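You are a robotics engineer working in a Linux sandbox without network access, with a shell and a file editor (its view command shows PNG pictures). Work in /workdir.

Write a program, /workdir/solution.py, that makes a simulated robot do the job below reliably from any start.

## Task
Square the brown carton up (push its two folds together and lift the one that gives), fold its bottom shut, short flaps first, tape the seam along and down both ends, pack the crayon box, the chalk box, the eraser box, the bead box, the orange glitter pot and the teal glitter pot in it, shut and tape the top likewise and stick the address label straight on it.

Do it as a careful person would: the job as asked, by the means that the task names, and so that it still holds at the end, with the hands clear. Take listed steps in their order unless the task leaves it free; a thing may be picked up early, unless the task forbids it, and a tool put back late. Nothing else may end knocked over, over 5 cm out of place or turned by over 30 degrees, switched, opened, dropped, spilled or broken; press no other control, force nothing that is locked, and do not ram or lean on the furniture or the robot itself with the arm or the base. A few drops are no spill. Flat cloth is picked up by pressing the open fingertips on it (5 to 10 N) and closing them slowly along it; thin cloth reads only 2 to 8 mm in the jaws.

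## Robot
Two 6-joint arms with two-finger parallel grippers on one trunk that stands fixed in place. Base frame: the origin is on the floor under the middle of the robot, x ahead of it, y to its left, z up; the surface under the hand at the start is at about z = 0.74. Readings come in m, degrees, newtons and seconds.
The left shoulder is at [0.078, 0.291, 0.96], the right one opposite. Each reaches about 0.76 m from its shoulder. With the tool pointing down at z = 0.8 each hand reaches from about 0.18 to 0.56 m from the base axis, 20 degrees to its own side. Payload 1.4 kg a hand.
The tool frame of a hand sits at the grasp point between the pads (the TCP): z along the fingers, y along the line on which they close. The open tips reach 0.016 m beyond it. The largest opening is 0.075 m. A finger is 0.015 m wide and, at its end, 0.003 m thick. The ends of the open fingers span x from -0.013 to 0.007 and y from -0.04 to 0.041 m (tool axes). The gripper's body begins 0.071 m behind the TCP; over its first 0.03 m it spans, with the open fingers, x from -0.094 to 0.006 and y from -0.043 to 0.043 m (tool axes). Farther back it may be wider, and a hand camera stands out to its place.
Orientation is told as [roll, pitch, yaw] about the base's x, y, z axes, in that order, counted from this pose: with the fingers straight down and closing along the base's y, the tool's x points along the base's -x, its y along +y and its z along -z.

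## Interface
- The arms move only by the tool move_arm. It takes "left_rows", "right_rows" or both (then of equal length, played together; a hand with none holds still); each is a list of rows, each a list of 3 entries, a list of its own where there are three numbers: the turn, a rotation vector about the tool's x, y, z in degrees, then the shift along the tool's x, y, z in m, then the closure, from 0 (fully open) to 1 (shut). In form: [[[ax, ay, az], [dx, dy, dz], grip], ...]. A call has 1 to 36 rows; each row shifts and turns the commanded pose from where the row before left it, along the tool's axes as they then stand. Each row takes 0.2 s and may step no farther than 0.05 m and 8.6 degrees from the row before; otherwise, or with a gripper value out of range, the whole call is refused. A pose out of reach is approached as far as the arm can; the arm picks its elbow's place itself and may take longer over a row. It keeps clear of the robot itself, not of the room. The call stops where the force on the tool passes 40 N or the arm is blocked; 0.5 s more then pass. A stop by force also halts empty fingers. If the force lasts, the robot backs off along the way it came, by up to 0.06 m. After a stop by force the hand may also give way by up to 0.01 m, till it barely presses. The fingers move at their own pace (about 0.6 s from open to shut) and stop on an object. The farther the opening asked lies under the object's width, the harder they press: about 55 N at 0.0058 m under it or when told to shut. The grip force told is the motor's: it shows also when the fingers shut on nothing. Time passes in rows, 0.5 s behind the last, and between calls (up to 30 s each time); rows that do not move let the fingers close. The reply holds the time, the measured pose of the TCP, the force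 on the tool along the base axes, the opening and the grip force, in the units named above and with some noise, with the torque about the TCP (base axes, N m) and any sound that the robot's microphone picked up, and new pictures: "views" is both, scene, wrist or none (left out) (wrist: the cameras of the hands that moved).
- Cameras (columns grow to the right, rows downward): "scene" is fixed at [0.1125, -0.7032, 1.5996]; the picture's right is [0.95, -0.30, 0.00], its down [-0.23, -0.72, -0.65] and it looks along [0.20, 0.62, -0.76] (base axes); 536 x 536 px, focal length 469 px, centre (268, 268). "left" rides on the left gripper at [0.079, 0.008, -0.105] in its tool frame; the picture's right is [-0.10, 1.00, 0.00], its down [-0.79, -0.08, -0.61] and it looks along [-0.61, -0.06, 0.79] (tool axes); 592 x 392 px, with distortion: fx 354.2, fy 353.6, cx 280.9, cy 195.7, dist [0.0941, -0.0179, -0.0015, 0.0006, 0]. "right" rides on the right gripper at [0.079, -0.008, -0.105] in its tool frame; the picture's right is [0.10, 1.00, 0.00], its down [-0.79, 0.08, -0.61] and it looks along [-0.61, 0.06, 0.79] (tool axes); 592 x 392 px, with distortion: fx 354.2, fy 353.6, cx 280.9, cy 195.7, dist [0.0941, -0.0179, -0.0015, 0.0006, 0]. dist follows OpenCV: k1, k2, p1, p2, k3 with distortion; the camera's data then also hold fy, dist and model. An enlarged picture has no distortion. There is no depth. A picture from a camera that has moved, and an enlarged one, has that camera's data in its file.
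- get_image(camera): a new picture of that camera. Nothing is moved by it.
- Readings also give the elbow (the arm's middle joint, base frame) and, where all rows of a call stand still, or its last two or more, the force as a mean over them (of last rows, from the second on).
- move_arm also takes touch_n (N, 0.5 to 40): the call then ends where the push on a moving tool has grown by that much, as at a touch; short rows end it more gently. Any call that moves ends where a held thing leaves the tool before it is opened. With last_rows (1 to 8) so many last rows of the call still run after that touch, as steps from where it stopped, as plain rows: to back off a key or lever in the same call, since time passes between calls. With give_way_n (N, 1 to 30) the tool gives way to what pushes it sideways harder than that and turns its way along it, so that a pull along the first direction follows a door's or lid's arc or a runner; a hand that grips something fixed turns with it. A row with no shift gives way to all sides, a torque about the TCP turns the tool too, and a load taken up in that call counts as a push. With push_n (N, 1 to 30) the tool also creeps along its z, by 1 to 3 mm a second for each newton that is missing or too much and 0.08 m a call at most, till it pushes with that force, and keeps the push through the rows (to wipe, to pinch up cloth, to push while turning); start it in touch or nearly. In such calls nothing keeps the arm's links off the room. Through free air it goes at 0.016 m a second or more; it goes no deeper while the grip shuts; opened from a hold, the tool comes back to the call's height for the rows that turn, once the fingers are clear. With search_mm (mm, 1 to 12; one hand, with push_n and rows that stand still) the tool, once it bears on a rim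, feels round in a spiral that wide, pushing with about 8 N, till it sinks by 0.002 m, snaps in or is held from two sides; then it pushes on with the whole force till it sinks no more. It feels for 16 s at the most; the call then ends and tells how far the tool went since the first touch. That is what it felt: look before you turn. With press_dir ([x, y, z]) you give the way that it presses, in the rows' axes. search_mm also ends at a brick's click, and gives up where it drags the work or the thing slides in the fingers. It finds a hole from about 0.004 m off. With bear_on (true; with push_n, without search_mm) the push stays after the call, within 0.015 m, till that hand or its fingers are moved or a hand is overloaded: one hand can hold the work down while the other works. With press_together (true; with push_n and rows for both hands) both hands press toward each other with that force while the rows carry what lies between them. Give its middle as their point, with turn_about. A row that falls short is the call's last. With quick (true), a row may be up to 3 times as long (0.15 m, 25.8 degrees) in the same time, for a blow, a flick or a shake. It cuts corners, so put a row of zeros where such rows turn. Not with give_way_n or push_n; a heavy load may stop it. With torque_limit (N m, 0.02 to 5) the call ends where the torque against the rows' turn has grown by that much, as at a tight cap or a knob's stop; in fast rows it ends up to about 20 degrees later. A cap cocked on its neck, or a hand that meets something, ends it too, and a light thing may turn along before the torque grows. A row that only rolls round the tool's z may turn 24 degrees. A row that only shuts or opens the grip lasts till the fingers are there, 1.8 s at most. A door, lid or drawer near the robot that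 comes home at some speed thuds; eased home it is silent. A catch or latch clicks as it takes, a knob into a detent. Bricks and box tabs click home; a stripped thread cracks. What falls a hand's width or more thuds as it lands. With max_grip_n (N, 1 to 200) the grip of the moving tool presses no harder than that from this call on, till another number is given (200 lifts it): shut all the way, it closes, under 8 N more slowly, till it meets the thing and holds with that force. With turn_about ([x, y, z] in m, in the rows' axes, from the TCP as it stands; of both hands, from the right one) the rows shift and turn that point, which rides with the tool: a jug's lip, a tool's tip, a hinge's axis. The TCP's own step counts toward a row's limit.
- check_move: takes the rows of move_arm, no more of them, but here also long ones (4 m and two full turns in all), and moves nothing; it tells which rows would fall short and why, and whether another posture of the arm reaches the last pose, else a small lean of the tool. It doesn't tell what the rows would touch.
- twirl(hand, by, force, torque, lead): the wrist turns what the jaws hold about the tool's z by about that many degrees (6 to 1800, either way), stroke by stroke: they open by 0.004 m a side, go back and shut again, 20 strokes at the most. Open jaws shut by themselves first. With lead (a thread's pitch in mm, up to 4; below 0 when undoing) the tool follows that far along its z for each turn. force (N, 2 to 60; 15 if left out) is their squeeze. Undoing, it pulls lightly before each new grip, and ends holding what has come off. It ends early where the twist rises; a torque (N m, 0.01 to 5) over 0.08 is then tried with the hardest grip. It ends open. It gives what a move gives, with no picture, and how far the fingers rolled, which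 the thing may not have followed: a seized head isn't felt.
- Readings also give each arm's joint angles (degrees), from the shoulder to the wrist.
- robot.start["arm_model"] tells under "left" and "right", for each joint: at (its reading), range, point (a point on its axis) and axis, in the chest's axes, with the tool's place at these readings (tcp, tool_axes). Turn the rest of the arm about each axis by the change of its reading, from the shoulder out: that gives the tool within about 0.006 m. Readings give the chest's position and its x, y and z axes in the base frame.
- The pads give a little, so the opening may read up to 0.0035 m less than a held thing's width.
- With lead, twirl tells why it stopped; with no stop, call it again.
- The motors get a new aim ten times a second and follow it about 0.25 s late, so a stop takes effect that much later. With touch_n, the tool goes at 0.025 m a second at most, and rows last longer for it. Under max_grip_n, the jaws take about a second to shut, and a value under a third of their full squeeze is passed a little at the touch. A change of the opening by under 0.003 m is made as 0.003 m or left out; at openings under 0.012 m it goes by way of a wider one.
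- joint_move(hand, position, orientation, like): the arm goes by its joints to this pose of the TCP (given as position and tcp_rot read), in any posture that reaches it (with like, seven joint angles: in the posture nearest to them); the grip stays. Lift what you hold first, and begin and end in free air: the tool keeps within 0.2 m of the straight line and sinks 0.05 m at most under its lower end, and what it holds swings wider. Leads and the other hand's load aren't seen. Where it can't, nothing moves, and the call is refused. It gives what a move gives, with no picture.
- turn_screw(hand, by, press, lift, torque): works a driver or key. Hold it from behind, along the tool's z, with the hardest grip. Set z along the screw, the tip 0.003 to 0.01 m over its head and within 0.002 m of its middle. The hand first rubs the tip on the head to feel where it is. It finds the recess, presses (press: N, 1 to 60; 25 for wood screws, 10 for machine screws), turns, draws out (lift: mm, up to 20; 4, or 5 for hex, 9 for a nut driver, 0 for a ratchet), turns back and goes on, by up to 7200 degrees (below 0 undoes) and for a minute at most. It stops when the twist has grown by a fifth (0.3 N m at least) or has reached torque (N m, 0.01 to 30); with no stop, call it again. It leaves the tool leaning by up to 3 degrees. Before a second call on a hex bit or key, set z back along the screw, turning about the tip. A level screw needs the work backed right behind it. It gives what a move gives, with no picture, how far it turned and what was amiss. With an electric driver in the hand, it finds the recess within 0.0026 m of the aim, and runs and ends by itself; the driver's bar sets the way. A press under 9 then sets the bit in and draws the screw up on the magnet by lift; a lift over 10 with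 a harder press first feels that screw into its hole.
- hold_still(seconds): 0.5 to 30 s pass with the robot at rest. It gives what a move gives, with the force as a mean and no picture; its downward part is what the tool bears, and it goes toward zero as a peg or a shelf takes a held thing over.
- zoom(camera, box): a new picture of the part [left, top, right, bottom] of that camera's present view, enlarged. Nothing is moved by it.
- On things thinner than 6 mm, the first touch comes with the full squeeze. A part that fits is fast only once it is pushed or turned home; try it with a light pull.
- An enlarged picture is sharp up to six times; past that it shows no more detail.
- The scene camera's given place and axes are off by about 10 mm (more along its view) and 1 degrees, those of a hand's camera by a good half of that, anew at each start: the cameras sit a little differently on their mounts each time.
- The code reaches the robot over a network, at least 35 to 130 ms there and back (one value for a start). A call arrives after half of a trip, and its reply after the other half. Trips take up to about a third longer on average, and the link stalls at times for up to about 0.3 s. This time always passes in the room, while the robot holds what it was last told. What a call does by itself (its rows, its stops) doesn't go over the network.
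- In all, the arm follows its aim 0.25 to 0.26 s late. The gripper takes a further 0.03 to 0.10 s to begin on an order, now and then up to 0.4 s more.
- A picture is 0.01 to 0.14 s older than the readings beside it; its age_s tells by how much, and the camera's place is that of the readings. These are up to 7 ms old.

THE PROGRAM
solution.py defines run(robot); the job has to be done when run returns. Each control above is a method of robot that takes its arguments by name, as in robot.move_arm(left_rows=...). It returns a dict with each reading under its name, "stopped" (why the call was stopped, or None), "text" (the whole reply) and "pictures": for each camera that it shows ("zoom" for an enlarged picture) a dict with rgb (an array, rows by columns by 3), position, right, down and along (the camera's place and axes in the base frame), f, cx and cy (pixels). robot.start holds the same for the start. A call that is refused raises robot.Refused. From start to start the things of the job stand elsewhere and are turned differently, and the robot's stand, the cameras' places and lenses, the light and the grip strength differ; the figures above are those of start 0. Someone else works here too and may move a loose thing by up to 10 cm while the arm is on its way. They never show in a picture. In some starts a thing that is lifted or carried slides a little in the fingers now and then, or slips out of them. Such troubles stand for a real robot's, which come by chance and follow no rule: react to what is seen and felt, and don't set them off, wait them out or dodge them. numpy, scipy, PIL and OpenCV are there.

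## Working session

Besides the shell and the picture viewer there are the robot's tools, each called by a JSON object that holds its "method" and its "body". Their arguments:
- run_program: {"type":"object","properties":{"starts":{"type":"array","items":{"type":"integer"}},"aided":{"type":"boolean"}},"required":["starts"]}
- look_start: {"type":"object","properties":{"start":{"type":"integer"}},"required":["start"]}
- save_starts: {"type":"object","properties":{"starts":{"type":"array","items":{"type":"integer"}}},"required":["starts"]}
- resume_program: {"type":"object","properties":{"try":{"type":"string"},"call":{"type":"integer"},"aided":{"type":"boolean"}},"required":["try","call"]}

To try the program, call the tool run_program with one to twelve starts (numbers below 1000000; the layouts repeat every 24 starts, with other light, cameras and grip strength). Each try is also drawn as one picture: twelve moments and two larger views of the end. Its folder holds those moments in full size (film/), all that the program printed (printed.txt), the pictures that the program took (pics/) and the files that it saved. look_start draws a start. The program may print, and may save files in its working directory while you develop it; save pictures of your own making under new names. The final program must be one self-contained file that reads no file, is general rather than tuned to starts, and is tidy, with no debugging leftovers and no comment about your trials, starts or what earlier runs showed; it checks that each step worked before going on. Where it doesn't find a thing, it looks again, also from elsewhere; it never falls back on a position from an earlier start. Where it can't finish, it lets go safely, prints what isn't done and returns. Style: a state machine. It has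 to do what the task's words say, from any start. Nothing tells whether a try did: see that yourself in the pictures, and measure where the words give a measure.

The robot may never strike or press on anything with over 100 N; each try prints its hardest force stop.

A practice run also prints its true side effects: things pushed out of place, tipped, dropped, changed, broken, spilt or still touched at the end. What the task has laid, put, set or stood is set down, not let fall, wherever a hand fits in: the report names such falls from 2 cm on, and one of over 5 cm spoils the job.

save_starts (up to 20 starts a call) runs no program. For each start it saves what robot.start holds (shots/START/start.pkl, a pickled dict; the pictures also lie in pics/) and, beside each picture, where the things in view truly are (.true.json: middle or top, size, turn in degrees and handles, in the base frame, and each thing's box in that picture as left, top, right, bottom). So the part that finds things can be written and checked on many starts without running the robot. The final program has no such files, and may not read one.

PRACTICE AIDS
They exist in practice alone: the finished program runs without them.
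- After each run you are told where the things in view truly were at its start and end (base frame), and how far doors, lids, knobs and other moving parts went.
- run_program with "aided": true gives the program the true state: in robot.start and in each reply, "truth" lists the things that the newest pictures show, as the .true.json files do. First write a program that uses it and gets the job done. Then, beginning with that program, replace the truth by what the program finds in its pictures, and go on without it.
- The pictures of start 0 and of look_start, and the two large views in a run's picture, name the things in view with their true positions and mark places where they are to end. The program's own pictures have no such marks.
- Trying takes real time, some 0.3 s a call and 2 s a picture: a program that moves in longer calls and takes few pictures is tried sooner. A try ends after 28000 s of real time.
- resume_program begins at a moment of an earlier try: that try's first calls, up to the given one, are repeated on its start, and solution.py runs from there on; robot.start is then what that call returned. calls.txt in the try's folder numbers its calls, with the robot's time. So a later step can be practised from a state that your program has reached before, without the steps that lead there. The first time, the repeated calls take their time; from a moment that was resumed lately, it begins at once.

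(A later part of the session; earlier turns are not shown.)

{"method": "run_program", "body": {"starts": [312,313,314,315,316,317,318,319,320,321,322,323]}}

```text
start 312: the program ran to its end; ended at 1787 s after 928 calls; force stops 0; side effects: none; picture: runs/162_start312/film.png
truly, at the start (base frame, m): brown carton middle [0.328, -0.046, 0.742], turned 14.0 degrees; crayon box middle [0.272, 0.198, 0.75], turned -115.0 degrees; brown carton inside top [0.337, -0.084, 0.818], turned 14.0 degrees; chalk box middle [0.277, 0.436, 0.752], turned -82.0 degrees; eraser box middle [0.384, 0.414, 0.754], turned -60.0 degrees; bead box middle [0.553, 0.399, 0.755], turned 106.0 degrees; orange glitter pot middle [0.448, 0.275, 0.761], turned -117.0 degrees; teal glitter pot middle [0.443, 0.186, 0.761], turned -160.0 degrees; address label middle [0.406, -0.489, 0.815], turned -103.0 degrees; brown carton left wall middle [0.298, -0.053, 0.748], turned to 2.0 degrees (shut 90.0, open 0.0); brown carton left bottom flap middle [0.318, -0.13, 0.748], turned to 0.0 degrees (shut 90.0, open 0.0); brown carton left top flap middle [0.279, 0.024, 0.748], turned to 0.0 degrees (shut 90.0, open 0.0); brown carton back top flap middle [0.452, 0.073, 0.751], turned to 0.0 degrees (shut 90.0, open 0.0); brown carton front bottom flap middle [0.348, -0.127, 0.742], turned to 0.0 degrees (shut 90.0, open 0.0); brown carton front top flap middle [0.307, 0.036, 0.742], turned to 0.0 degrees (shut 90.0, open 0.0); brown carton right top flap middle [0.482, 0.076, 0.744], turned to -0.0 degrees (shut 90.0, open 0.0)
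truly, at the end (base frame, m): brown carton middle [0.46, 0.029, 0.787], turned -164.0 degrees; brown carton inside top [0.439, 0.103, 0.748], turned -164.0 degrees; address label middle [0.445, 0.071, 0.835], turned -75.0 degrees; brown carton back wall middle [0.413, 0.176, 0.787], turned to 91.6 degrees (shut 90.0, open 0.0)
truly, parts that move: brown carton left wall turns from 90 (shut) to 0 (open) degrees: 2 at the start, 2 to 128.8 on the way, 88.4 at the end; brown carton left bottom flap turns from 90 (shut) to 0 (open) degrees: 0 at the start, -0.4 to 105.6 on the way, 89.7 at the end; brown carton left top flap turns from 90 (shut) to 0 (open) degrees: 0 at the start, -3.3 to 107.5 on the way, 89.8 at the end; brown carton back top flap turns from 90 (shut) to 0 (open) degrees: 0 at the start, 0 to 90.3 on the way, 90.1 at the end; brown carton front bottom flap turns from 90 (shut) to 0 (open) degrees: 0 at the start, -1.5 to 90.3 on the way, 90 at the end; brown carton front top flap turns from 90 (shut) to 0 (open) degrees: 0 at the start, -1.2 to 90.3 on the way, 90.1 at the end; brown carton right top flap turns from 90 (shut) to 0 (open) degrees: -0 at the start, -0 to 110.9 on the way, 89.8 at the end; brown carton back wall turns from 90 (shut) to 0 (open) degrees: 178 at the start, 51.2 to 178 on the way, 91.6 at the end
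The carton is packed, taped and labelled.

start 313: the program ran to its end; ended at 1747 s after 906 calls; force stops 0; side effects: none; picture: runs/162_start313/film.png
truly, at the start (base frame, m): brown carton middle [0.44, 0.002, 0.742], turned -26.0 degrees; crayon box middle [0.404, 0.368, 0.75], turned -170.0 degrees; brown carton inside top [0.423, -0.033, 0.818], turned -26.0 degrees; chalk box middle [0.745, 0.254, 0.752], turned -130.0 degrees; eraser box middle [0.515, 0.347, 0.754], turned -71.0 degrees; bead box middle [0.466, 0.203, 0.755], turned 23.0 degrees; orange glitter pot middle [0.365, 0.236, 0.761], turned -97.0 degrees; teal glitter pot middle [0.307, 0.358, 0.761], turned 37.0 degrees; address label middle [0.484, -0.483, 0.815], turned -86.0 degrees; brown carton left bottom flap middle [0.378, -0.056, 0.748], turned to 0.0 degrees (shut 90.0, open 0.0); brown carton front bottom flap middle [0.403, -0.073, 0.742], turned to 0.0 degrees (shut 90.0, open 0.0); brown carton left wall middle [0.413, 0.016, 0.748], turned to 2.0 degrees (shut 90.0, open 0.0); brown carton left top flap middle [0.448, 0.087, 0.748], turned to 0.0 degrees (shut 90.0, open 0.0); brown carton front top flap middle [0.477, 0.078, 0.742], turned to 0.0 degrees (shut 90.0, open 0.0); brown carton back bottom flap middle [0.538, -0.139, 0.751], turned to 0.0 degrees (shut 90.0, open 0.0); red tape gun middle [0.483, -0.25, 0.769], turned -2.0 degrees
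truly, at the end (base frame, m): brown carton middle [0.448, -0.11, 0.787], turned 148.0 degrees; address label middle [0.475, -0.064, 0.835], turned 60.0 degrees; label feeder middle [0.51, -0.481, 0.777], turned -86.0 degrees
truly, parts that move: brown carton left bottom flap turns from 90 (shut) to 0 (open) degrees: 0 at the start, -0.1 to 105 on the way, 89.7 at the end; brown carton front bottom flap turns from 90 (shut) to 0 (open) degrees: 0 at the start, -0.8 to 90.3 on the way, 90 at the end; brown carton left wall turns from 90 (shut) to 0 (open) degrees: 2 at the start, 2 to 129.4 on the way, 87.4 at the end; brown carton left top flap turns from 90 (shut) to 0 (open) degrees: 0 at the start, -4 to 106.8 on the way, 89.8 at the end; brown carton front top flap turns from 90 (shut) to 0 (open) degrees: 0 at the start, -1.1 to 90.3 on the way, 90.1 at the end; brown carton back bottom flap turns from 90 (shut) to 0 (open) degrees: 0 at the start, -7.1 to 90.3 on the way, 90 at the end; brown carton back top flap turns from 90 (shut) to 0 (open) degrees: 0 at the start, -0.4 to 90.3 on the way, 90.1 at the end; brown carton back wall turns from 90 (shut) to 0 (open) degrees: 178 at the start, 50.6 to 178 on the way, 92.6 at the end
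The carton is packed, taped and labelled.

start 314: the program ran to its end; ended at 1728 s after 897 calls; force stops 0; side effects: none; picture: runs/162_start314/film.png
truly, at the start (base frame, m): brown carton middle [0.333, 0.212, 0.742], turned -61.0 degrees; crayon box middle [0.295, 0.417, 0.75], turned -59.0 degrees; brown carton inside top [0.299, 0.193, 0.818], turned -61.0 degrees; chalk box middle [0.506, 0.414, 0.752], turned 155.0 degrees; eraser box middle [0.546, 0.533, 0.754], turned 162.0 degrees; bead box middle [0.392, 0.407, 0.755], turned -84.0 degrees; orange glitter pot middle [0.451, 0.524, 0.761], turned 104.0 degrees; teal glitter pot middle [0.529, 0.222, 0.761], turned -93.0 degrees; address label middle [0.281, -0.347, 0.815], turned -81.0 degrees; brown carton back bottom flap middle [0.332, 0.04, 0.751], turned to 0.0 degrees (shut 90.0, open 0.0); brown carton back wall middle [0.405, 0.08, 0.751], turned to 178.0 degrees (shut 90.0, open 0.0); brown carton front bottom flap middle [0.26, 0.172, 0.742], turned to 0.0 degrees (shut 90.0, open 0.0); brown carton left bottom flap middle [0.249, 0.2, 0.748], turned to 0.0 degrees (shut 90.0, open 0.0); brown carton left top flap middle [0.389, 0.277, 0.748], turned to 0.0 degrees (shut 90.0, open 0.0); brown carton left wall middle [0.319, 0.238, 0.748], turned to 2.0 degrees (shut 90.0, open 0.0); brown carton front top flap middle [0.407, 0.252, 0.742], turned to 0.0 degrees (shut 90.0, open 0.0)
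truly, at the end (base frame, m): brown carton middle [0.475, -0.066, 0.787], turned 153.0 degrees; address label middle [0.487, -0.018, 0.835], turned -115.0 degrees; label feeder middle [0.306, -0.343, 0.777], turned -81.0 degrees
truly, parts that move: brown carton back bottom flap turns from 90 (shut) to 0 (open) degrees: 0 at the start, -10.5 to 90.3 on the way, 90 at the end; brown carton back wall turns from 90 (shut) to 0 (open) degrees: 178 at the start, 51.7 to 178 on the way, 91.4 at the end; brown carton front bottom flap turns from 90 (shut) to 0 (open) degrees: 0 at the start, -1 to 90.3 on the way, 90 at the end; brown carton left bottom flap turns from 90 (shut) to 0 (open) degrees: 0 at the start, -0.1 to 102.4 on the way, 89.7 at the end; brown carton left top flap turns from 90 (shut) to 0 (open) degrees: 0 at the start, -4.1 to 105.1 on the way, 89.8 at the end; brown carton left wall turns from 90 (shut) to 0 (open) degrees: 2 at the start, 2 to 128.3 on the way, 88.6 at the end; brown carton front top flap turns from 90 (shut) to 0 (open) degrees: 0 at the start, -0.1 to 90.3 on the way, 90.1 at the end; brown carton back top flap turns from 90 (shut) to 0 (open) degrees: 0 at the start, -0.2 to 90.3 on the way, 90.1 at the end
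The carton is packed, taped and labelled.

start 315: the program ran to its end; ended at 1942 s after 958 calls; force stops 0; side effects: none; picture: runs/162_start315/film.png
truly, at the start (base frame, m): brown carton middle [0.416, 0.185, 0.742], turned -70.0 degrees; crayon box middle [0.687, 0.099, 0.75], turned -153.0 degrees; brown carton inside top [0.379, 0.172, 0.818], turned -70.0 degrees; chalk box middle [0.492, 0.379, 0.752], turned 105.0 degrees; eraser box middle [0.6, 0.267, 0.754], turned -89.0 degrees; bead box middle [0.58, 0.488, 0.755], turned -28.0 degrees; orange glitter pot middle [0.698, 0.299, 0.761], turned 99.0 degrees; teal glitter pot middle [0.648, 0.37, 0.761], turned 71.0 degrees; address label middle [0.546, -0.38, 0.815], turned -65.0 degrees; brown carton back bottom flap middle [0.389, 0.016, 0.751], turned to 0.0 degrees (shut 90.0, open 0.0); brown carton front bottom flap middle [0.337, 0.156, 0.742], turned to 0.0 degrees (shut 90.0, open 0.0); brown carton left bottom flap middle [0.331, 0.186, 0.748], turned to 0.0 degrees (shut 90.0, open 0.0); brown carton back wall middle [0.468, 0.045, 0.751], turned to 178.0 degrees (shut 90.0, open 0.0); brown carton left wall middle [0.406, 0.214, 0.748], turned to 2.0 degrees (shut 90.0, open 0.0); brown carton left top flap middle [0.481, 0.241, 0.748], turned to 0.0 degrees (shut 90.0, open 0.0); brown carton front top flap middle [0.495, 0.214, 0.742], turned to 0.0 degrees (shut 90.0, open 0.0)
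truly, at the end (base frame, m): brown carton middle [0.495, -0.026, 0.787], turned 154.0 degrees; brown carton inside top [0.529, 0.043, 0.748], turned 154.0 degrees; address label middle [0.516, 0.022, 0.835], turned 67.0 degrees
truly, parts that move: brown carton back bottom flap turns from 90 (shut) to 0 (open) degrees: 0 at the start, -4.8 to 90.3 on the way, 90 at the end; brown carton front bottom flap turns from 90 (shut) to 0 (open) degrees: 0 at the start, -0.9 to 90.3 on the way, 90 at the end; brown carton left bottom flap turns from 90 (shut) to 0 (open) degrees: 0 at the start, -0.1 to 102.9 on the way, 89.7 at the end; brown carton back wall turns from 90 (shut) to 0 (open) degrees: 178 at the start, 51.8 to 178 on the way, 92.6 at the end; brown carton left wall turns from 90 (shut) to 0 (open) degrees: 2 at the start, 2 to 128.2 on the way, 87.4 at the end; brown carton left top flap turns from 90 (shut) to 0 (open) degrees: 0 at the start, -4.1 to 110.9 on the way, 89.9 at the end; brown carton front top flap turns from 90 (shut) to 0 (open) degrees: 0 at the start, -0.1 to 90.3 on the way, 90.1 at the end; brown carton back top flap turns from 90 (shut) to 0 (open) degrees: 0 at the start, -0.1 to 90.3 on the way, 90.2 at the end
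The carton is packed, taped and labelled.

start 316: the program ran to its end; ended at 1869 s after 938 calls; force stops 0; side effects: none; picture: runs/162_start316/film.png
truly, at the start (base frame, m): brown carton middle [0.461, 0.031, 0.742], turned -108.0 degrees; crayon box middle [0.526, 0.485, 0.75], turned -61.0 degrees; brown carton inside top [0.423, 0.043, 0.818], turned -108.0 degrees; chalk box middle [0.666, 0.34, 0.752], turned -46.0 degrees; eraser box middle [0.505, 0.237, 0.754], turned -136.0 degrees; bead box middle [0.605, 0.2, 0.755], turned 74.0 degrees; orange glitter pot middle [0.409, 0.222, 0.761], turned -4.0 degrees; teal glitter pot middle [0.52, 0.334, 0.761], turned 72.0 degrees; address label middle [0.372, -0.466, 0.815], turned -71.0 degrees; brown carton back bottom flap middle [0.335, -0.086, 0.751], turned to 0.0 degrees (shut 90.0, open 0.0); brown carton back wall middle [0.415, -0.112, 0.751], turned to 178.0 degrees (shut 90.0, open 0.0); brown carton front bottom flap middle [0.381, 0.057, 0.742], turned to 0.0 degrees (shut 90.0, open 0.0); brown carton left bottom flap middle [0.394, 0.084, 0.748], turned to 0.0 degrees (shut 90.0, open 0.0); brown carton left wall middle [0.47, 0.059, 0.748], turned to 2.0 degrees (shut 90.0, open 0.0); brown carton back top flap middle [0.495, -0.138, 0.751], turned to 0.0 degrees (shut 90.0, open 0.0); brown carton front top flap middle [0.541, 0.005, 0.742], turned to 0.0 degrees (shut 90.0, open 0.0)
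truly, at the end (base frame, m): brown carton middle [0.425, -0.109, 0.787], turned 139.0 degrees; address label middle [0.458, -0.067, 0.835], turned -131.0 degrees; label feeder middle [0.396, -0.457, 0.777], turned -71.0 degrees
truly, parts that move: brown carton back bottom flap turns from 90 (shut) to 0 (open) degrees: 0 at the start, -7.6 to 90.3 on the way, 90 at the end; brown carton back wall turns from 90 (shut) to 0 (open) degrees: 178 at the start, 51.6 to 178 on the way, 92.6 at the end; brown carton front bottom flap turns from 90 (shut) to 0 (open) degrees: 0 at the start, -0.5 to 90.3 on the way, 90 at the end; brown carton left bottom flap turns from 90 (shut) to 0 (open) degrees: 0 at the start, 0 to 107.4 on the way, 89.7 at the end; brown carton left wall turns from 90 (shut) to 0 (open) degrees: 2 at the start, 2 to 128.4 on the way, 87.4 at the end; brown carton back top flap turns from 90 (shut) to 0 (open) degrees: 0 at the start, -0.3 to 90.3 on the way, 90.2 at the end; brown carton front top flap turns from 90 (shut) to 0 (open) degrees: 0 at the start, -1 to 90.3 on the way, 90.2 at the end; brown carton left top flap turns from 90 (shut) to 0 (open) degrees: 0 at the start, -3.5 to 110.9 on the way, 89.9 at the end
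The carton is packed, taped and labelled.

start 317: the program ran to its end; ended at 1799 s after 890 calls; force stops 0; side effects: none; picture: runs/162_start317/film.png
truly, at the start (base frame, m): crayon box middle [0.489, 0.375, 0.75], turned 166.0 degrees; brown carton inside top [0.425, 0.164, 0.818], turned -110.0 degrees; chalk box middle [0.501, 0.574, 0.752], turned 168.0 degrees; eraser box middle [0.637, 0.462, 0.754], turned 22.0 degrees; bead box middle [0.387, 0.498, 0.755], turned 129.0 degrees; orange glitter pot middle [0.613, 0.331, 0.761], turned 131.0 degrees; teal glitter pot middle [0.723, 0.272, 0.761], turned 57.0 degrees; address label middle [0.466, -0.358, 0.815], turned -74.0 degrees; brown carton back bottom flap middle [0.333, 0.038, 0.751], turned to 0.0 degrees (shut 90.0, open 0.0); brown carton back wall middle [0.412, 0.009, 0.751], turned to 178.0 degrees (shut 90.0, open 0.0); brown carton front bottom flap middle [0.384, 0.179, 0.742], turned to 0.0 degrees (shut 90.0, open 0.0); brown carton back top flap middle [0.491, -0.019, 0.751], turned to 0.0 degrees (shut 90.0, open 0.0); brown carton left bottom flap middle [0.398, 0.206, 0.748], turned to 0.0 degrees (shut 90.0, open 0.0); brown carton left wall middle [0.473, 0.179, 0.748], turned to 2.0 degrees (shut 90.0, open 0.0); brown carton front top flap middle [0.541, 0.122, 0.742], turned to 0.0 degrees (shut 90.0, open 0.0); red tape gun middle [0.524, -0.149, 0.769], turned -1.0 degrees
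truly, at the end (base frame, m): brown carton middle [0.51, -0.054, 0.787], turned -174.0 degrees; address label middle [0.506, -0.008, 0.835], turned -84.0 degrees
truly, parts that move: brown carton back bottom flap turns from 90 (shut) to 0 (open) degrees: 0 at the start, -5 to 90.3 on the way, 90 at the end; brown carton back wall turns from 90 (shut) to 0 (open) degrees: 178 at the start, 51.2 to 178 on the way, 91.3 at the end; brown carton front bottom flap turns from 90 (shut) to 0 (open) degrees: 0 at the start, -1.2 to 90.3 on the way, 90 at the end; brown carton back top flap turns from 90 (shut) to 0 (open) degrees: 0 at the start, -0.3 to 90.3 on the way, 90.2 at the end; brown carton left bottom flap turns from 90 (shut) to 0 (open) degrees: 0 at the start, 0 to 103.3 on the way, 89.7 at the end; brown carton left wall turns from 90 (shut) to 0 (open) degrees: 2 at the start, 2 to 128.8 on the way, 88.7 at the end; brown carton front top flap turns from 90 (shut) to 0 (open) degrees: 0 at the start, 0 to 90.3 on the way, 90.1 at the end; brown carton left top flap turns from 90 (shut) to 0 (open) degrees: 0 at the start, -4.2 to 107.6 on the way, 89.9 at the end
pack: stopped in row 1 (left hand): the held thing left the tool; the commanded pose is now the measured o
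The carton is packed, taped and labelled.

start 318: the program ran to its end; ended at 1757 s after 934 calls; force stops 0; side effects: none; picture: runs/162_start318/film.png
truly, at the start (base frame, m): brown carton middle [0.4, 0.12, 0.742], turned -90.0 degrees; crayon box middle [0.315, 0.31, 0.75], turned -4.0 degrees; brown carton inside top [0.36, 0.12, 0.818], turned -90.0 degrees; chalk box middle [0.52, 0.449, 0.752], turned -116.0 degrees; eraser box middle [0.616, 0.301, 0.754], turned 153.0 degrees; bead box middle [0.433, 0.464, 0.755], turned 103.0 degrees; orange glitter pot middle [0.578, 0.014, 0.761], turned -41.0 degrees; teal glitter pot middle [0.522, 0.315, 0.761], turned 156.0 degrees; address label middle [0.375, -0.375, 0.815], turned -90.0 degrees; label feeder middle [0.401, -0.375, 0.777], turned -90.0 degrees; red tape gun middle [0.414, -0.236, 0.769], turned 2.0 degrees; brown carton right bottom flap middle [0.32, -0.06, 0.744], turned to -0.0 degrees (shut 90.0, open 0.0); brown carton right wall middle [0.4, -0.06, 0.744], turned to 2.0 degrees (shut 90.0, open 0.0); brown carton back bottom flap middle [0.316, -0.03, 0.751], turned to 0.0 degrees (shut 90.0, open 0.0); brown carton back wall middle [0.4, -0.03, 0.751], turned to 178.0 degrees (shut 90.0, open 0.0); brown carton right top flap middle [0.48, -0.06, 0.744], turned to -0.0 degrees (shut 90.0, open 0.0)
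truly, at the end (base frame, m): brown carton middle [0.512, 0.01, 0.787], turned 160.0 degrees; brown carton inside top [0.538, 0.083, 0.748], turned 160.0 degrees; address label middle [0.524, 0.059, 0.835], turned -109.0 degrees; label feeder middle [0.401, -0.375, 0.777], turned -90.0 degrees
truly, parts that move: brown carton right bottom flap turns from 90 (shut) to 0 (open) degrees: -0 at the start, -0.2 to 117.1 on the way, 89.7 at the end; brown carton right wall turns from 90 (shut) to 0 (open) degrees: 2 at the start, 2 to 91.3 on the way, 87.5 at the end; brown carton back bottom flap turns from 90 (shut) to 0 (open) degrees: 0 at the start, -5.4 to 90.3 on the way, 90 at the end; brown carton back wall turns from 90 (shut) to 0 (open) degrees: 178 at the start, 51.7 to 178 on the way, 92.5 at the end; brown carton right top flap turns from 90 (shut) to 0 (open) degrees: -0 at the start, -0.8 to 115.7 on the way, 89.9 at the end; brown carton left bottom flap turns from 90 (shut) to 0 (open) degrees: 0 at the start, -0.1 to 105 on the way, 89.7 at the end; brown carton left wall turns from 90 (shut) to 0 (open) degrees: 2 at the start, 2 to 128.3 on the way, 87.5 at the end; brown carton front bottom flap turns from 90 (shut) to 0 (open) degrees: 0 at the start, -0.7 to 90.3 on the way, 90 at the end
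shift_gun: stopped in row 5 (right hand): the held thing left the tool; the commanded pose is now the measured 
The carton is packed, taped and labelled.

start 319: the program ran to its end; ended at 1805 s after 927 calls; force stops 0; side effects: none; picture: runs/162_start319/film.png
truly, at the start (base frame, m): brown carton middle [0.514, 0.111, 0.742], turned -87.0 degrees; crayon box middle [0.58, 0.316, 0.75], turned 96.0 degrees; brown carton inside top [0.475, 0.109, 0.819], turned -87.0 degrees; chalk box middle [0.539, 0.462, 0.752], turned -57.0 degrees; eraser box middle [0.657, 0.217, 0.754], turned -85.0 degrees; bead box middle [0.454, 0.309, 0.755], turned 95.0 degrees; orange glitter pot middle [0.365, 0.376, 0.761], turned -142.0 degrees; teal glitter pot middle [0.731, 0.396, 0.761], turned 64.0 degrees; address label middle [0.458, -0.418, 0.815], turned -70.0 degrees; brown carton back bottom flap middle [0.439, -0.043, 0.751], turned to 0.0 degrees (shut 90.0, open 0.0); brown carton right bottom flap middle [0.445, -0.073, 0.744], turned to -0.0 degrees (shut 90.0, open 0.0); brown carton left bottom flap middle [0.433, 0.137, 0.748], turned to 0.0 degrees (shut 90.0, open 0.0); brown carton front bottom flap middle [0.431, 0.106, 0.742], turned to 0.0 degrees (shut 90.0, open 0.0); brown carton back wall middle [0.523, -0.039, 0.751], turned to 178.0 degrees (shut 90.0, open 0.0); brown carton left wall middle [0.513, 0.141, 0.748], turned to 2.0 degrees (shut 90.0, open 0.0); red tape gun middle [0.484, -0.213, 0.769], turned 9.0 degrees
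truly, at the end (base frame, m): brown carton middle [0.519, -0.058, 0.787], turned -167.0 degrees; address label middle [0.506, -0.013, 0.835], turned -77.0 degrees; label feeder middle [0.482, -0.409, 0.777], turned -70.0 degrees
truly, parts that move: brown carton back bottom flap turns from 90 (shut) to 0 (open) degrees: 0 at the start, -6.7 to 90.3 on the way, 90 at the end; brown carton right bottom flap turns from 90 (shut) to 0 (open) degrees: -0 at the start, -0.6 to 119.9 on the way, 89.7 at the end; brown carton left bottom flap turns from 90 (shut) to 0 (open) degrees: 0 at the start, -0.2 to 105.8 on the way, 89.7 at the end; brown carton front bottom flap turns from 90 (shut) to 0 (open) degrees: 0 at the start, -0.7 to 90.3 on the way, 90 at the end; brown carton back wall turns from 90 (shut) to 0 (open) degrees: 178 at the start, 51.1 to 178 on the way, 91.8 at the end; brown carton left wall turns from 90 (shut) to 0 (open) degrees: 2 at the start, 2 to 128.9 on the way, 88.2 at the end; brown carton left top flap turns from 90 (shut) to 0 (open) degrees: 0 at the start, -3 to 110.5 on the way, 89.9 at the end; brown carton front top flap turns from 90 (shut) to 0 (open) degrees: 0 at the start, 0 to 90.3 on the way, 90.2 at the end
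The carton is packed, taped and labelled.

start 320: the program ran to its end; ended at 1896 s after 957 calls; force stops 0; side effects: none; picture: runs/162_start320/film.png
truly, at the start (base frame, m): brown carton middle [0.513, 0.125, 0.742], turned -102.0 degrees; crayon box middle [0.407, 0.329, 0.75], turned -93.0 degrees; brown carton inside top [0.475, 0.133, 0.818], turned -102.0 degrees; chalk box middle [0.358, 0.453, 0.752], turned 54.0 degrees; eraser box middle [0.524, 0.337, 0.754], turned -59.0 degrees; bead box middle [0.617, 0.458, 0.755], turned -94.0 degrees; orange glitter pot middle [0.727, 0.28, 0.761], turned 168.0 degrees; teal glitter pot middle [0.449, 0.427, 0.761], turned -35.0 degrees; address label middle [0.516, -0.416, 0.815], turned -100.0 degrees; brown carton back bottom flap middle [0.4, -0.005, 0.751], turned to 0.0 degrees (shut 90.0, open 0.0); brown carton right bottom flap middle [0.398, -0.035, 0.744], turned to -0.0 degrees (shut 90.0, open 0.0); brown carton left bottom flap middle [0.441, 0.171, 0.748], turned to 0.0 degrees (shut 90.0, open 0.0); brown carton front bottom flap middle [0.431, 0.142, 0.742], turned to 0.0 degrees (shut 90.0, open 0.0); brown carton back wall middle [0.482, -0.022, 0.751], turned to 178.0 degrees (shut 90.0, open 0.0); brown carton left wall middle [0.52, 0.154, 0.748], turned to 2.0 degrees (shut 90.0, open 0.0); brown carton back top flap middle [0.564, -0.04, 0.751], turned to 0.0 degrees (shut 90.0, open 0.0)
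truly, at the end (base frame, m): brown carton middle [0.414, -0.114, 0.787], turned 144.0 degrees; address label middle [0.44, -0.072, 0.835], turned -125.0 degrees
truly, parts that move: brown carton back bottom flap turns from 90 (shut) to 0 (open) degrees: 0 at the start, -5.5 to 90.3 on the way, 90 at the end; brown carton right bottom flap turns from 90 (shut) to 0 (open) degrees: -0 at the start, -0.5 to 117 on the way, 89.7 at the end; brown carton left bottom flap turns from 90 (shut) to 0 (open) degrees: 0 at the start, -0.1 to 104.3 on the way, 89.7 at the end; brown carton front bottom flap turns from 90 (shut) to 0 (open) degrees: 0 at the start, -1.2 to 90.3 on the way, 90 at the end; brown carton back wall turns from 90 (shut) to 0 (open) degrees: 178 at the start, 51.8 to 178 on the way, 92.6 at the end; brown carton left wall turns from 90 (shut) to 0 (open) degrees: 2 at the start, 2 to 128.2 on the way, 87.4 at the end; brown carton back top flap turns from 90 (shut) to 0 (open) degrees: 0 at the start, -0.2 to 90.3 on the way, 90.1 at the end; brown carton left top flap turns from 90 (shut) to 0 (open) degrees: 0 at the start, -3.5 to 108.8 on the way, 89.8 at the end
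The carton is packed, taped and labelled.

start 321: the program ran to its end; ended at 2306 s after 1141 calls; force stops 1, the hardest at 40 N; side effects: none; picture: runs/162_start321/film.png
truly, at the start (base frame, m): brown carton middle [0.471, 0.166, 0.742], turned -114.0 degrees; crayon box middle [0.312, 0.285, 0.75], turned -48.0 degrees; brown carton inside top [0.435, 0.182, 0.818], turned -114.0 degrees; chalk box middle [0.359, 0.392, 0.752], turned 163.0 degrees; eraser box middle [0.479, 0.35, 0.754], turned -1.0 degrees; bead box middle [0.451, 0.453, 0.755], turned 99.0 degrees; orange glitter pot middle [0.652, 0.13, 0.761], turned -167.0 degrees; teal glitter pot middle [0.654, 0.313, 0.761], turned -139.0 degrees; address label middle [0.345, -0.392, 0.815], turned -108.0 degrees; brown carton right bottom flap middle [0.326, 0.033, 0.744], turned to -0.0 degrees (shut 90.0, open 0.0); brown carton back bottom flap middle [0.335, 0.062, 0.751], turned to 0.0 degrees (shut 90.0, open 0.0); brown carton left bottom flap middle [0.41, 0.226, 0.748], turned to 0.0 degrees (shut 90.0, open 0.0); brown carton front bottom flap middle [0.395, 0.2, 0.742], turned to 0.0 degrees (shut 90.0, open 0.0); brown carton back wall middle [0.411, 0.029, 0.751], turned to 178.0 degrees (shut 90.0, open 0.0); brown carton left wall middle [0.483, 0.194, 0.748], turned to 2.0 degrees (shut 90.0, open 0.0); brown carton back top flap middle [0.488, -0.005, 0.751], turned to 0.0 degrees (shut 90.0, open 0.0)
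truly, at the end (base frame, m): brown carton middle [0.453, -0.056, 0.787], turned 147.0 degrees; chalk box middle [0.553, 0.008, 0.759], turned 149.0 degrees; eraser box middle [0.53, -0.05, 0.781], turned -34.0 degrees; bead box middle [0.569, -0.003, 0.786], turned -21.0 degrees; address label middle [0.345, -0.392, 0.815], turned -108.0 degrees; label feeder middle [0.37, -0.4, 0.777], turned -108.0 degrees
truly, parts that move: brown carton right bottom flap turns from 90 (shut) to 0 (open) degrees: -0 at the start, -1.1 to 116.3 on the way, 89.7 at the end; brown carton back bottom flap turns from 90 (shut) to 0 (open) degrees: 0 at the start, -6.6 to 90.3 on the way, 90 at the end; brown carton left bottom flap turns from 90 (shut) to 0 (open) degrees: 0 at the start, 0 to 107.2 on the way, 89.7 at the end; brown carton front bottom flap turns from 90 (shut) to 0 (open) degrees: 0 at the start, -0.1 to 90.3 on the way, 90 at the end; brown carton back wall turns from 90 (shut) to 0 (open) degrees: 178 at the start, 49 to 178 on the way, 90.3 at the end; brown carton left wall turns from 90 (shut) to 0 (open) degrees: 2 at the start, 2 to 131 on the way, 89.7 at the end; brown carton back top flap turns from 90 (shut) to 0 (open) degrees: 0 at the start, -0.3 to 90.3 on the way, 46.1 at the end; brown carton left top flap turns from 90 (shut) to 0 (open) degrees: 0 at the start, -3.5 to 110.5 on the way, 87.2 at the end
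pack: stopped in row 2 (left hand): the force on the tool passed its limit at 40 N (the readings are from 
tape: stopped in row 7 (right hand): the held thing left the tool; the commanded pose is now the measured 
tape: the gun is not to be seen
tape: the gun is not to be seen
centre: giving up
return_gun: the gun is not to be seen
return_gun: the gun is not to be seen
return_gun: the gun is not to be seen
return_gun: giving up
Not done: fold the top shut and tape it; stick the label on; put the tape gun back

start 322: the program ran to its end; ended at 1847 s after 934 calls; force stops 0; side effects: none; picture: runs/162_start322/film.png
truly, at the start (base frame, m): brown carton middle [0.479, -0.036, 0.742], turned -124.0 degrees; crayon box middle [0.583, 0.32, 0.75], turned 55.0 degrees; brown carton inside top [0.446, -0.015, 0.818], turned -124.0 degrees; chalk box middle [0.424, 0.419, 0.752], turned -169.0 degrees; eraser box middle [0.308, 0.052, 0.754], turned 178.0 degrees; bead box middle [0.37, 0.155, 0.755], turned 73.0 degrees; orange glitter pot middle [0.582, 0.17, 0.761], turned 123.0 degrees; teal glitter pot middle [0.346, 0.318, 0.761], turned 37.0 degrees; address label middle [0.411, -0.507, 0.815], turned -78.0 degrees; brown carton back bottom flap middle [0.326, -0.115, 0.751], turned to 0.0 degrees (shut 90.0, open 0.0); brown carton right bottom flap middle [0.313, -0.142, 0.744], turned to -0.0 degrees (shut 90.0, open 0.0); brown carton front bottom flap middle [0.409, 0.01, 0.742], turned to 0.0 degrees (shut 90.0, open 0.0); brown carton back wall middle [0.396, -0.161, 0.751], turned to 178.0 degrees (shut 90.0, open 0.0); brown carton left bottom flap middle [0.429, 0.033, 0.748], turned to 0.0 degrees (shut 90.0, open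 0.0); brown carton left wall middle [0.495, -0.011, 0.748], turned to 2.0 degrees (shut 90.0, open 0.0); brown carton back top flap middle [0.466, -0.208, 0.751], turned to 0.0 degrees (shut 90.0, open 0.0)
truly, at the end (base frame, m): brown carton middle [0.416, -0.093, 0.787], turned 134.0 degrees; address label middle [0.447, -0.059, 0.835], turned -136.0 degrees; label feeder middle [0.436, -0.501, 0.777], turned -78.0 degrees
truly, parts that move: brown carton back bottom flap turns from 90 (shut) to 0 (open) degrees: 0 at the start, -6.4 to 90.3 on the way, 90 at the end; brown carton right bottom flap turns from 90 (shut) to 0 (open) degrees: -0 at the start, -0.2 to 114.5 on the way, 89.7 at the end; brown carton front bottom flap turns from 90 (shut) to 0 (open) degrees: 0 at the start, -0.6 to 90.3 on the way, 90 at the end; brown carton back wall turns from 90 (shut) to 0 (open) degrees: 178 at the start, 52.7 to 178 on the way, 92.6 at the end; brown carton left bottom flap turns from 90 (shut) to 0 (open) degrees: 0 at the start, 0 to 105.1 on the way, 89.7 at the end; brown carton left wall turns from 90 (shut) to 0 (open) degrees: 2 at the start, 2 to 127.3 on the way, 87.4 at the end; brown carton back top flap turns from 90 (shut) to 0 (open) degrees: 0 at the start, -0.6 to 90.3 on the way, 90.2 at the end; brown carton left top flap turns from 90 (shut) to 0 (open) degrees: 0 at the start, -2.1 to 106.7 on the way, 89.9 at the end
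The carton is packed, taped and labelled.

start 323: the program ran to its end; ended at 1651 s after 854 calls; force stops 0; side effects: none; picture: runs/162_start323/film.png
truly, at the start (base frame, m): brown carton middle [0.503, 0.026, 0.742], turned -91.0 degrees; crayon box middle [0.52, 0.219, 0.75], turned -169.0 degrees; brown carton inside top [0.463, 0.026, 0.818], turned -91.0 degrees; chalk box middle [0.577, 0.345, 0.752], turned 80.0 degrees; eraser box middle [0.742, 0.299, 0.754], turned -5.0 degrees; bead box middle [0.739, 0.138, 0.755], turned -77.0 degrees; orange glitter pot middle [0.4, 0.392, 0.761], turned 123.0 degrees; teal glitter pot middle [0.654, 0.186, 0.761], turned 140.0 degrees; address label middle [0.608, -0.517, 0.815], turned -61.0 degrees; brown carton back bottom flap middle [0.416, -0.123, 0.751], turned to 0.0 degrees (shut 90.0, open 0.0); brown carton front bottom flap middle [0.419, 0.027, 0.742], turned to 0.0 degrees (shut 90.0, open 0.0); brown carton left bottom flap middle [0.423, 0.057, 0.748], turned to 0.0 degrees (shut 90.0, open 0.0); brown carton back wall middle [0.5, -0.124, 0.751], turned to 178.0 degrees (shut 90.0, open 0.0); brown carton left wall middle [0.503, 0.056, 0.748], turned to 2.0 degrees (shut 90.0, open 0.0); brown carton back top flap middle [0.584, -0.126, 0.751], turned to 0.0 degrees (shut 90.0, open 0.0); brown carton left top flap middle [0.583, 0.055, 0.748], turned to 0.0 degrees (shut 90.0, open 0.0)
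truly, at the end (base frame, m): brown carton middle [0.437, -0.121, 0.787], turned 150.0 degrees; address label middle [0.455, -0.08, 0.835], turned 60.0 degrees
truly, parts that move: brown carton back bottom flap turns from 90 (shut) to 0 (open) degrees: 0 at the start, -7.3 to 90.3 on the way, 90 at the end; brown carton front bottom flap turns from 90 (shut) to 0 (open) degrees: 0 at the start, -1.5 to 90.3 on the way, 90 at the end; brown carton left bottom flap turns from 90 (shut) to 0 (open) degrees: 0 at the start, -1.5 to 105.2 on the way, 89.7 at the end; brown carton back wall turns from 90 (shut) to 0 (open) degrees: 178 at the start, 50.5 to 178 on the way, 92.2 at the end; brown carton left wall turns from 90 (shut) to 0 (open) degrees: 2 at the start, 2 to 129.5 on the way, 87.8 at the end; brown carton back top flap turns from 90 (shut) to 0 (open) degrees: 0 at the start, -0.1 to 90.3 on the way, 90.2 at the end; brown carton left top flap turns from 90 (shut) to 0 (open) degrees: 0 at the start, -3.9 to 110.6 on the way, 89.9 at the end; brown carton front top flap turns from 90 (shut) to 0 (open) degrees: 0 at the start, 0 to 90.3 on the way, 90.2 at the end
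make_room: the crayon box is not held
The carton is packed, taped and labelled.
```

```bash
cd /workdir && cmp solution.py old/clean_162.py && ls runs/162_start321 runs/162_start321/film && ls runs/162_start321/pics | wc -l && ls runs/162_start321/pics | grep png | tail -70 | tr '\n' ' '; grep -n -i "stop\|left the tool" runs/162_start321/calls.txt | cut -c1-250 | head
```

```text
runs/162_start321:
calls.txt
film
film.png
pics
printed.txt
solution.py

runs/162_start321/film:
00_0s.png
01_53s.png
02_110s.png
03_195s.png
04_309s.png
05_515s.png
06_800s.png
07_990s.png
08_1225s.png
09_1511s.png
10_1874s.png
11_2306s.png
466
586_zoom.png 588_zoom.png 589_zoom.png 590_zoom.png 591_zoom.png 594_left.png 595_zoom.png 597_left.png 598_zoom.png 621_left.png 623_zoom.png 626_left.png 627_zoom.png 631_left.png 632_zoom.png 654_left.png 656_zoom.png 658_left.png 659_zoom.png 665_left.png 666_zoom.png 684_left.png 685_zoom.png 689_left.png 690_zoom.png 714_left.png 716_zoom.png 718_left.png 719_zoom.png 722_left.png 723_zoom.png 749_left.png 751_zoom.png 760_zoom.png 776_left.png 777_zoom.png 790_left.png 791_zoom.png 796_left.png 797_zoom.png 807_left.png 808_zoom.png 815_left.png 816_zoom.png 822_right.png 831_zoom.png 840_zoom.png 843_right.png 847_left.png 864_zoom.png 878_zoom.png 893_zoom.png 901_left.png 902_zoom.png 915_left.png 916_zoom.png 922_left.png 923_zoom.png 928_zoom.png 929_zoom.png 930_zoom.png 931_zoom.png 934_right.png 938_right.png 944_zoom.png 947_right.png 951_left.png 970_zoom.png 985_zoom.png 996_zoom.png 
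```

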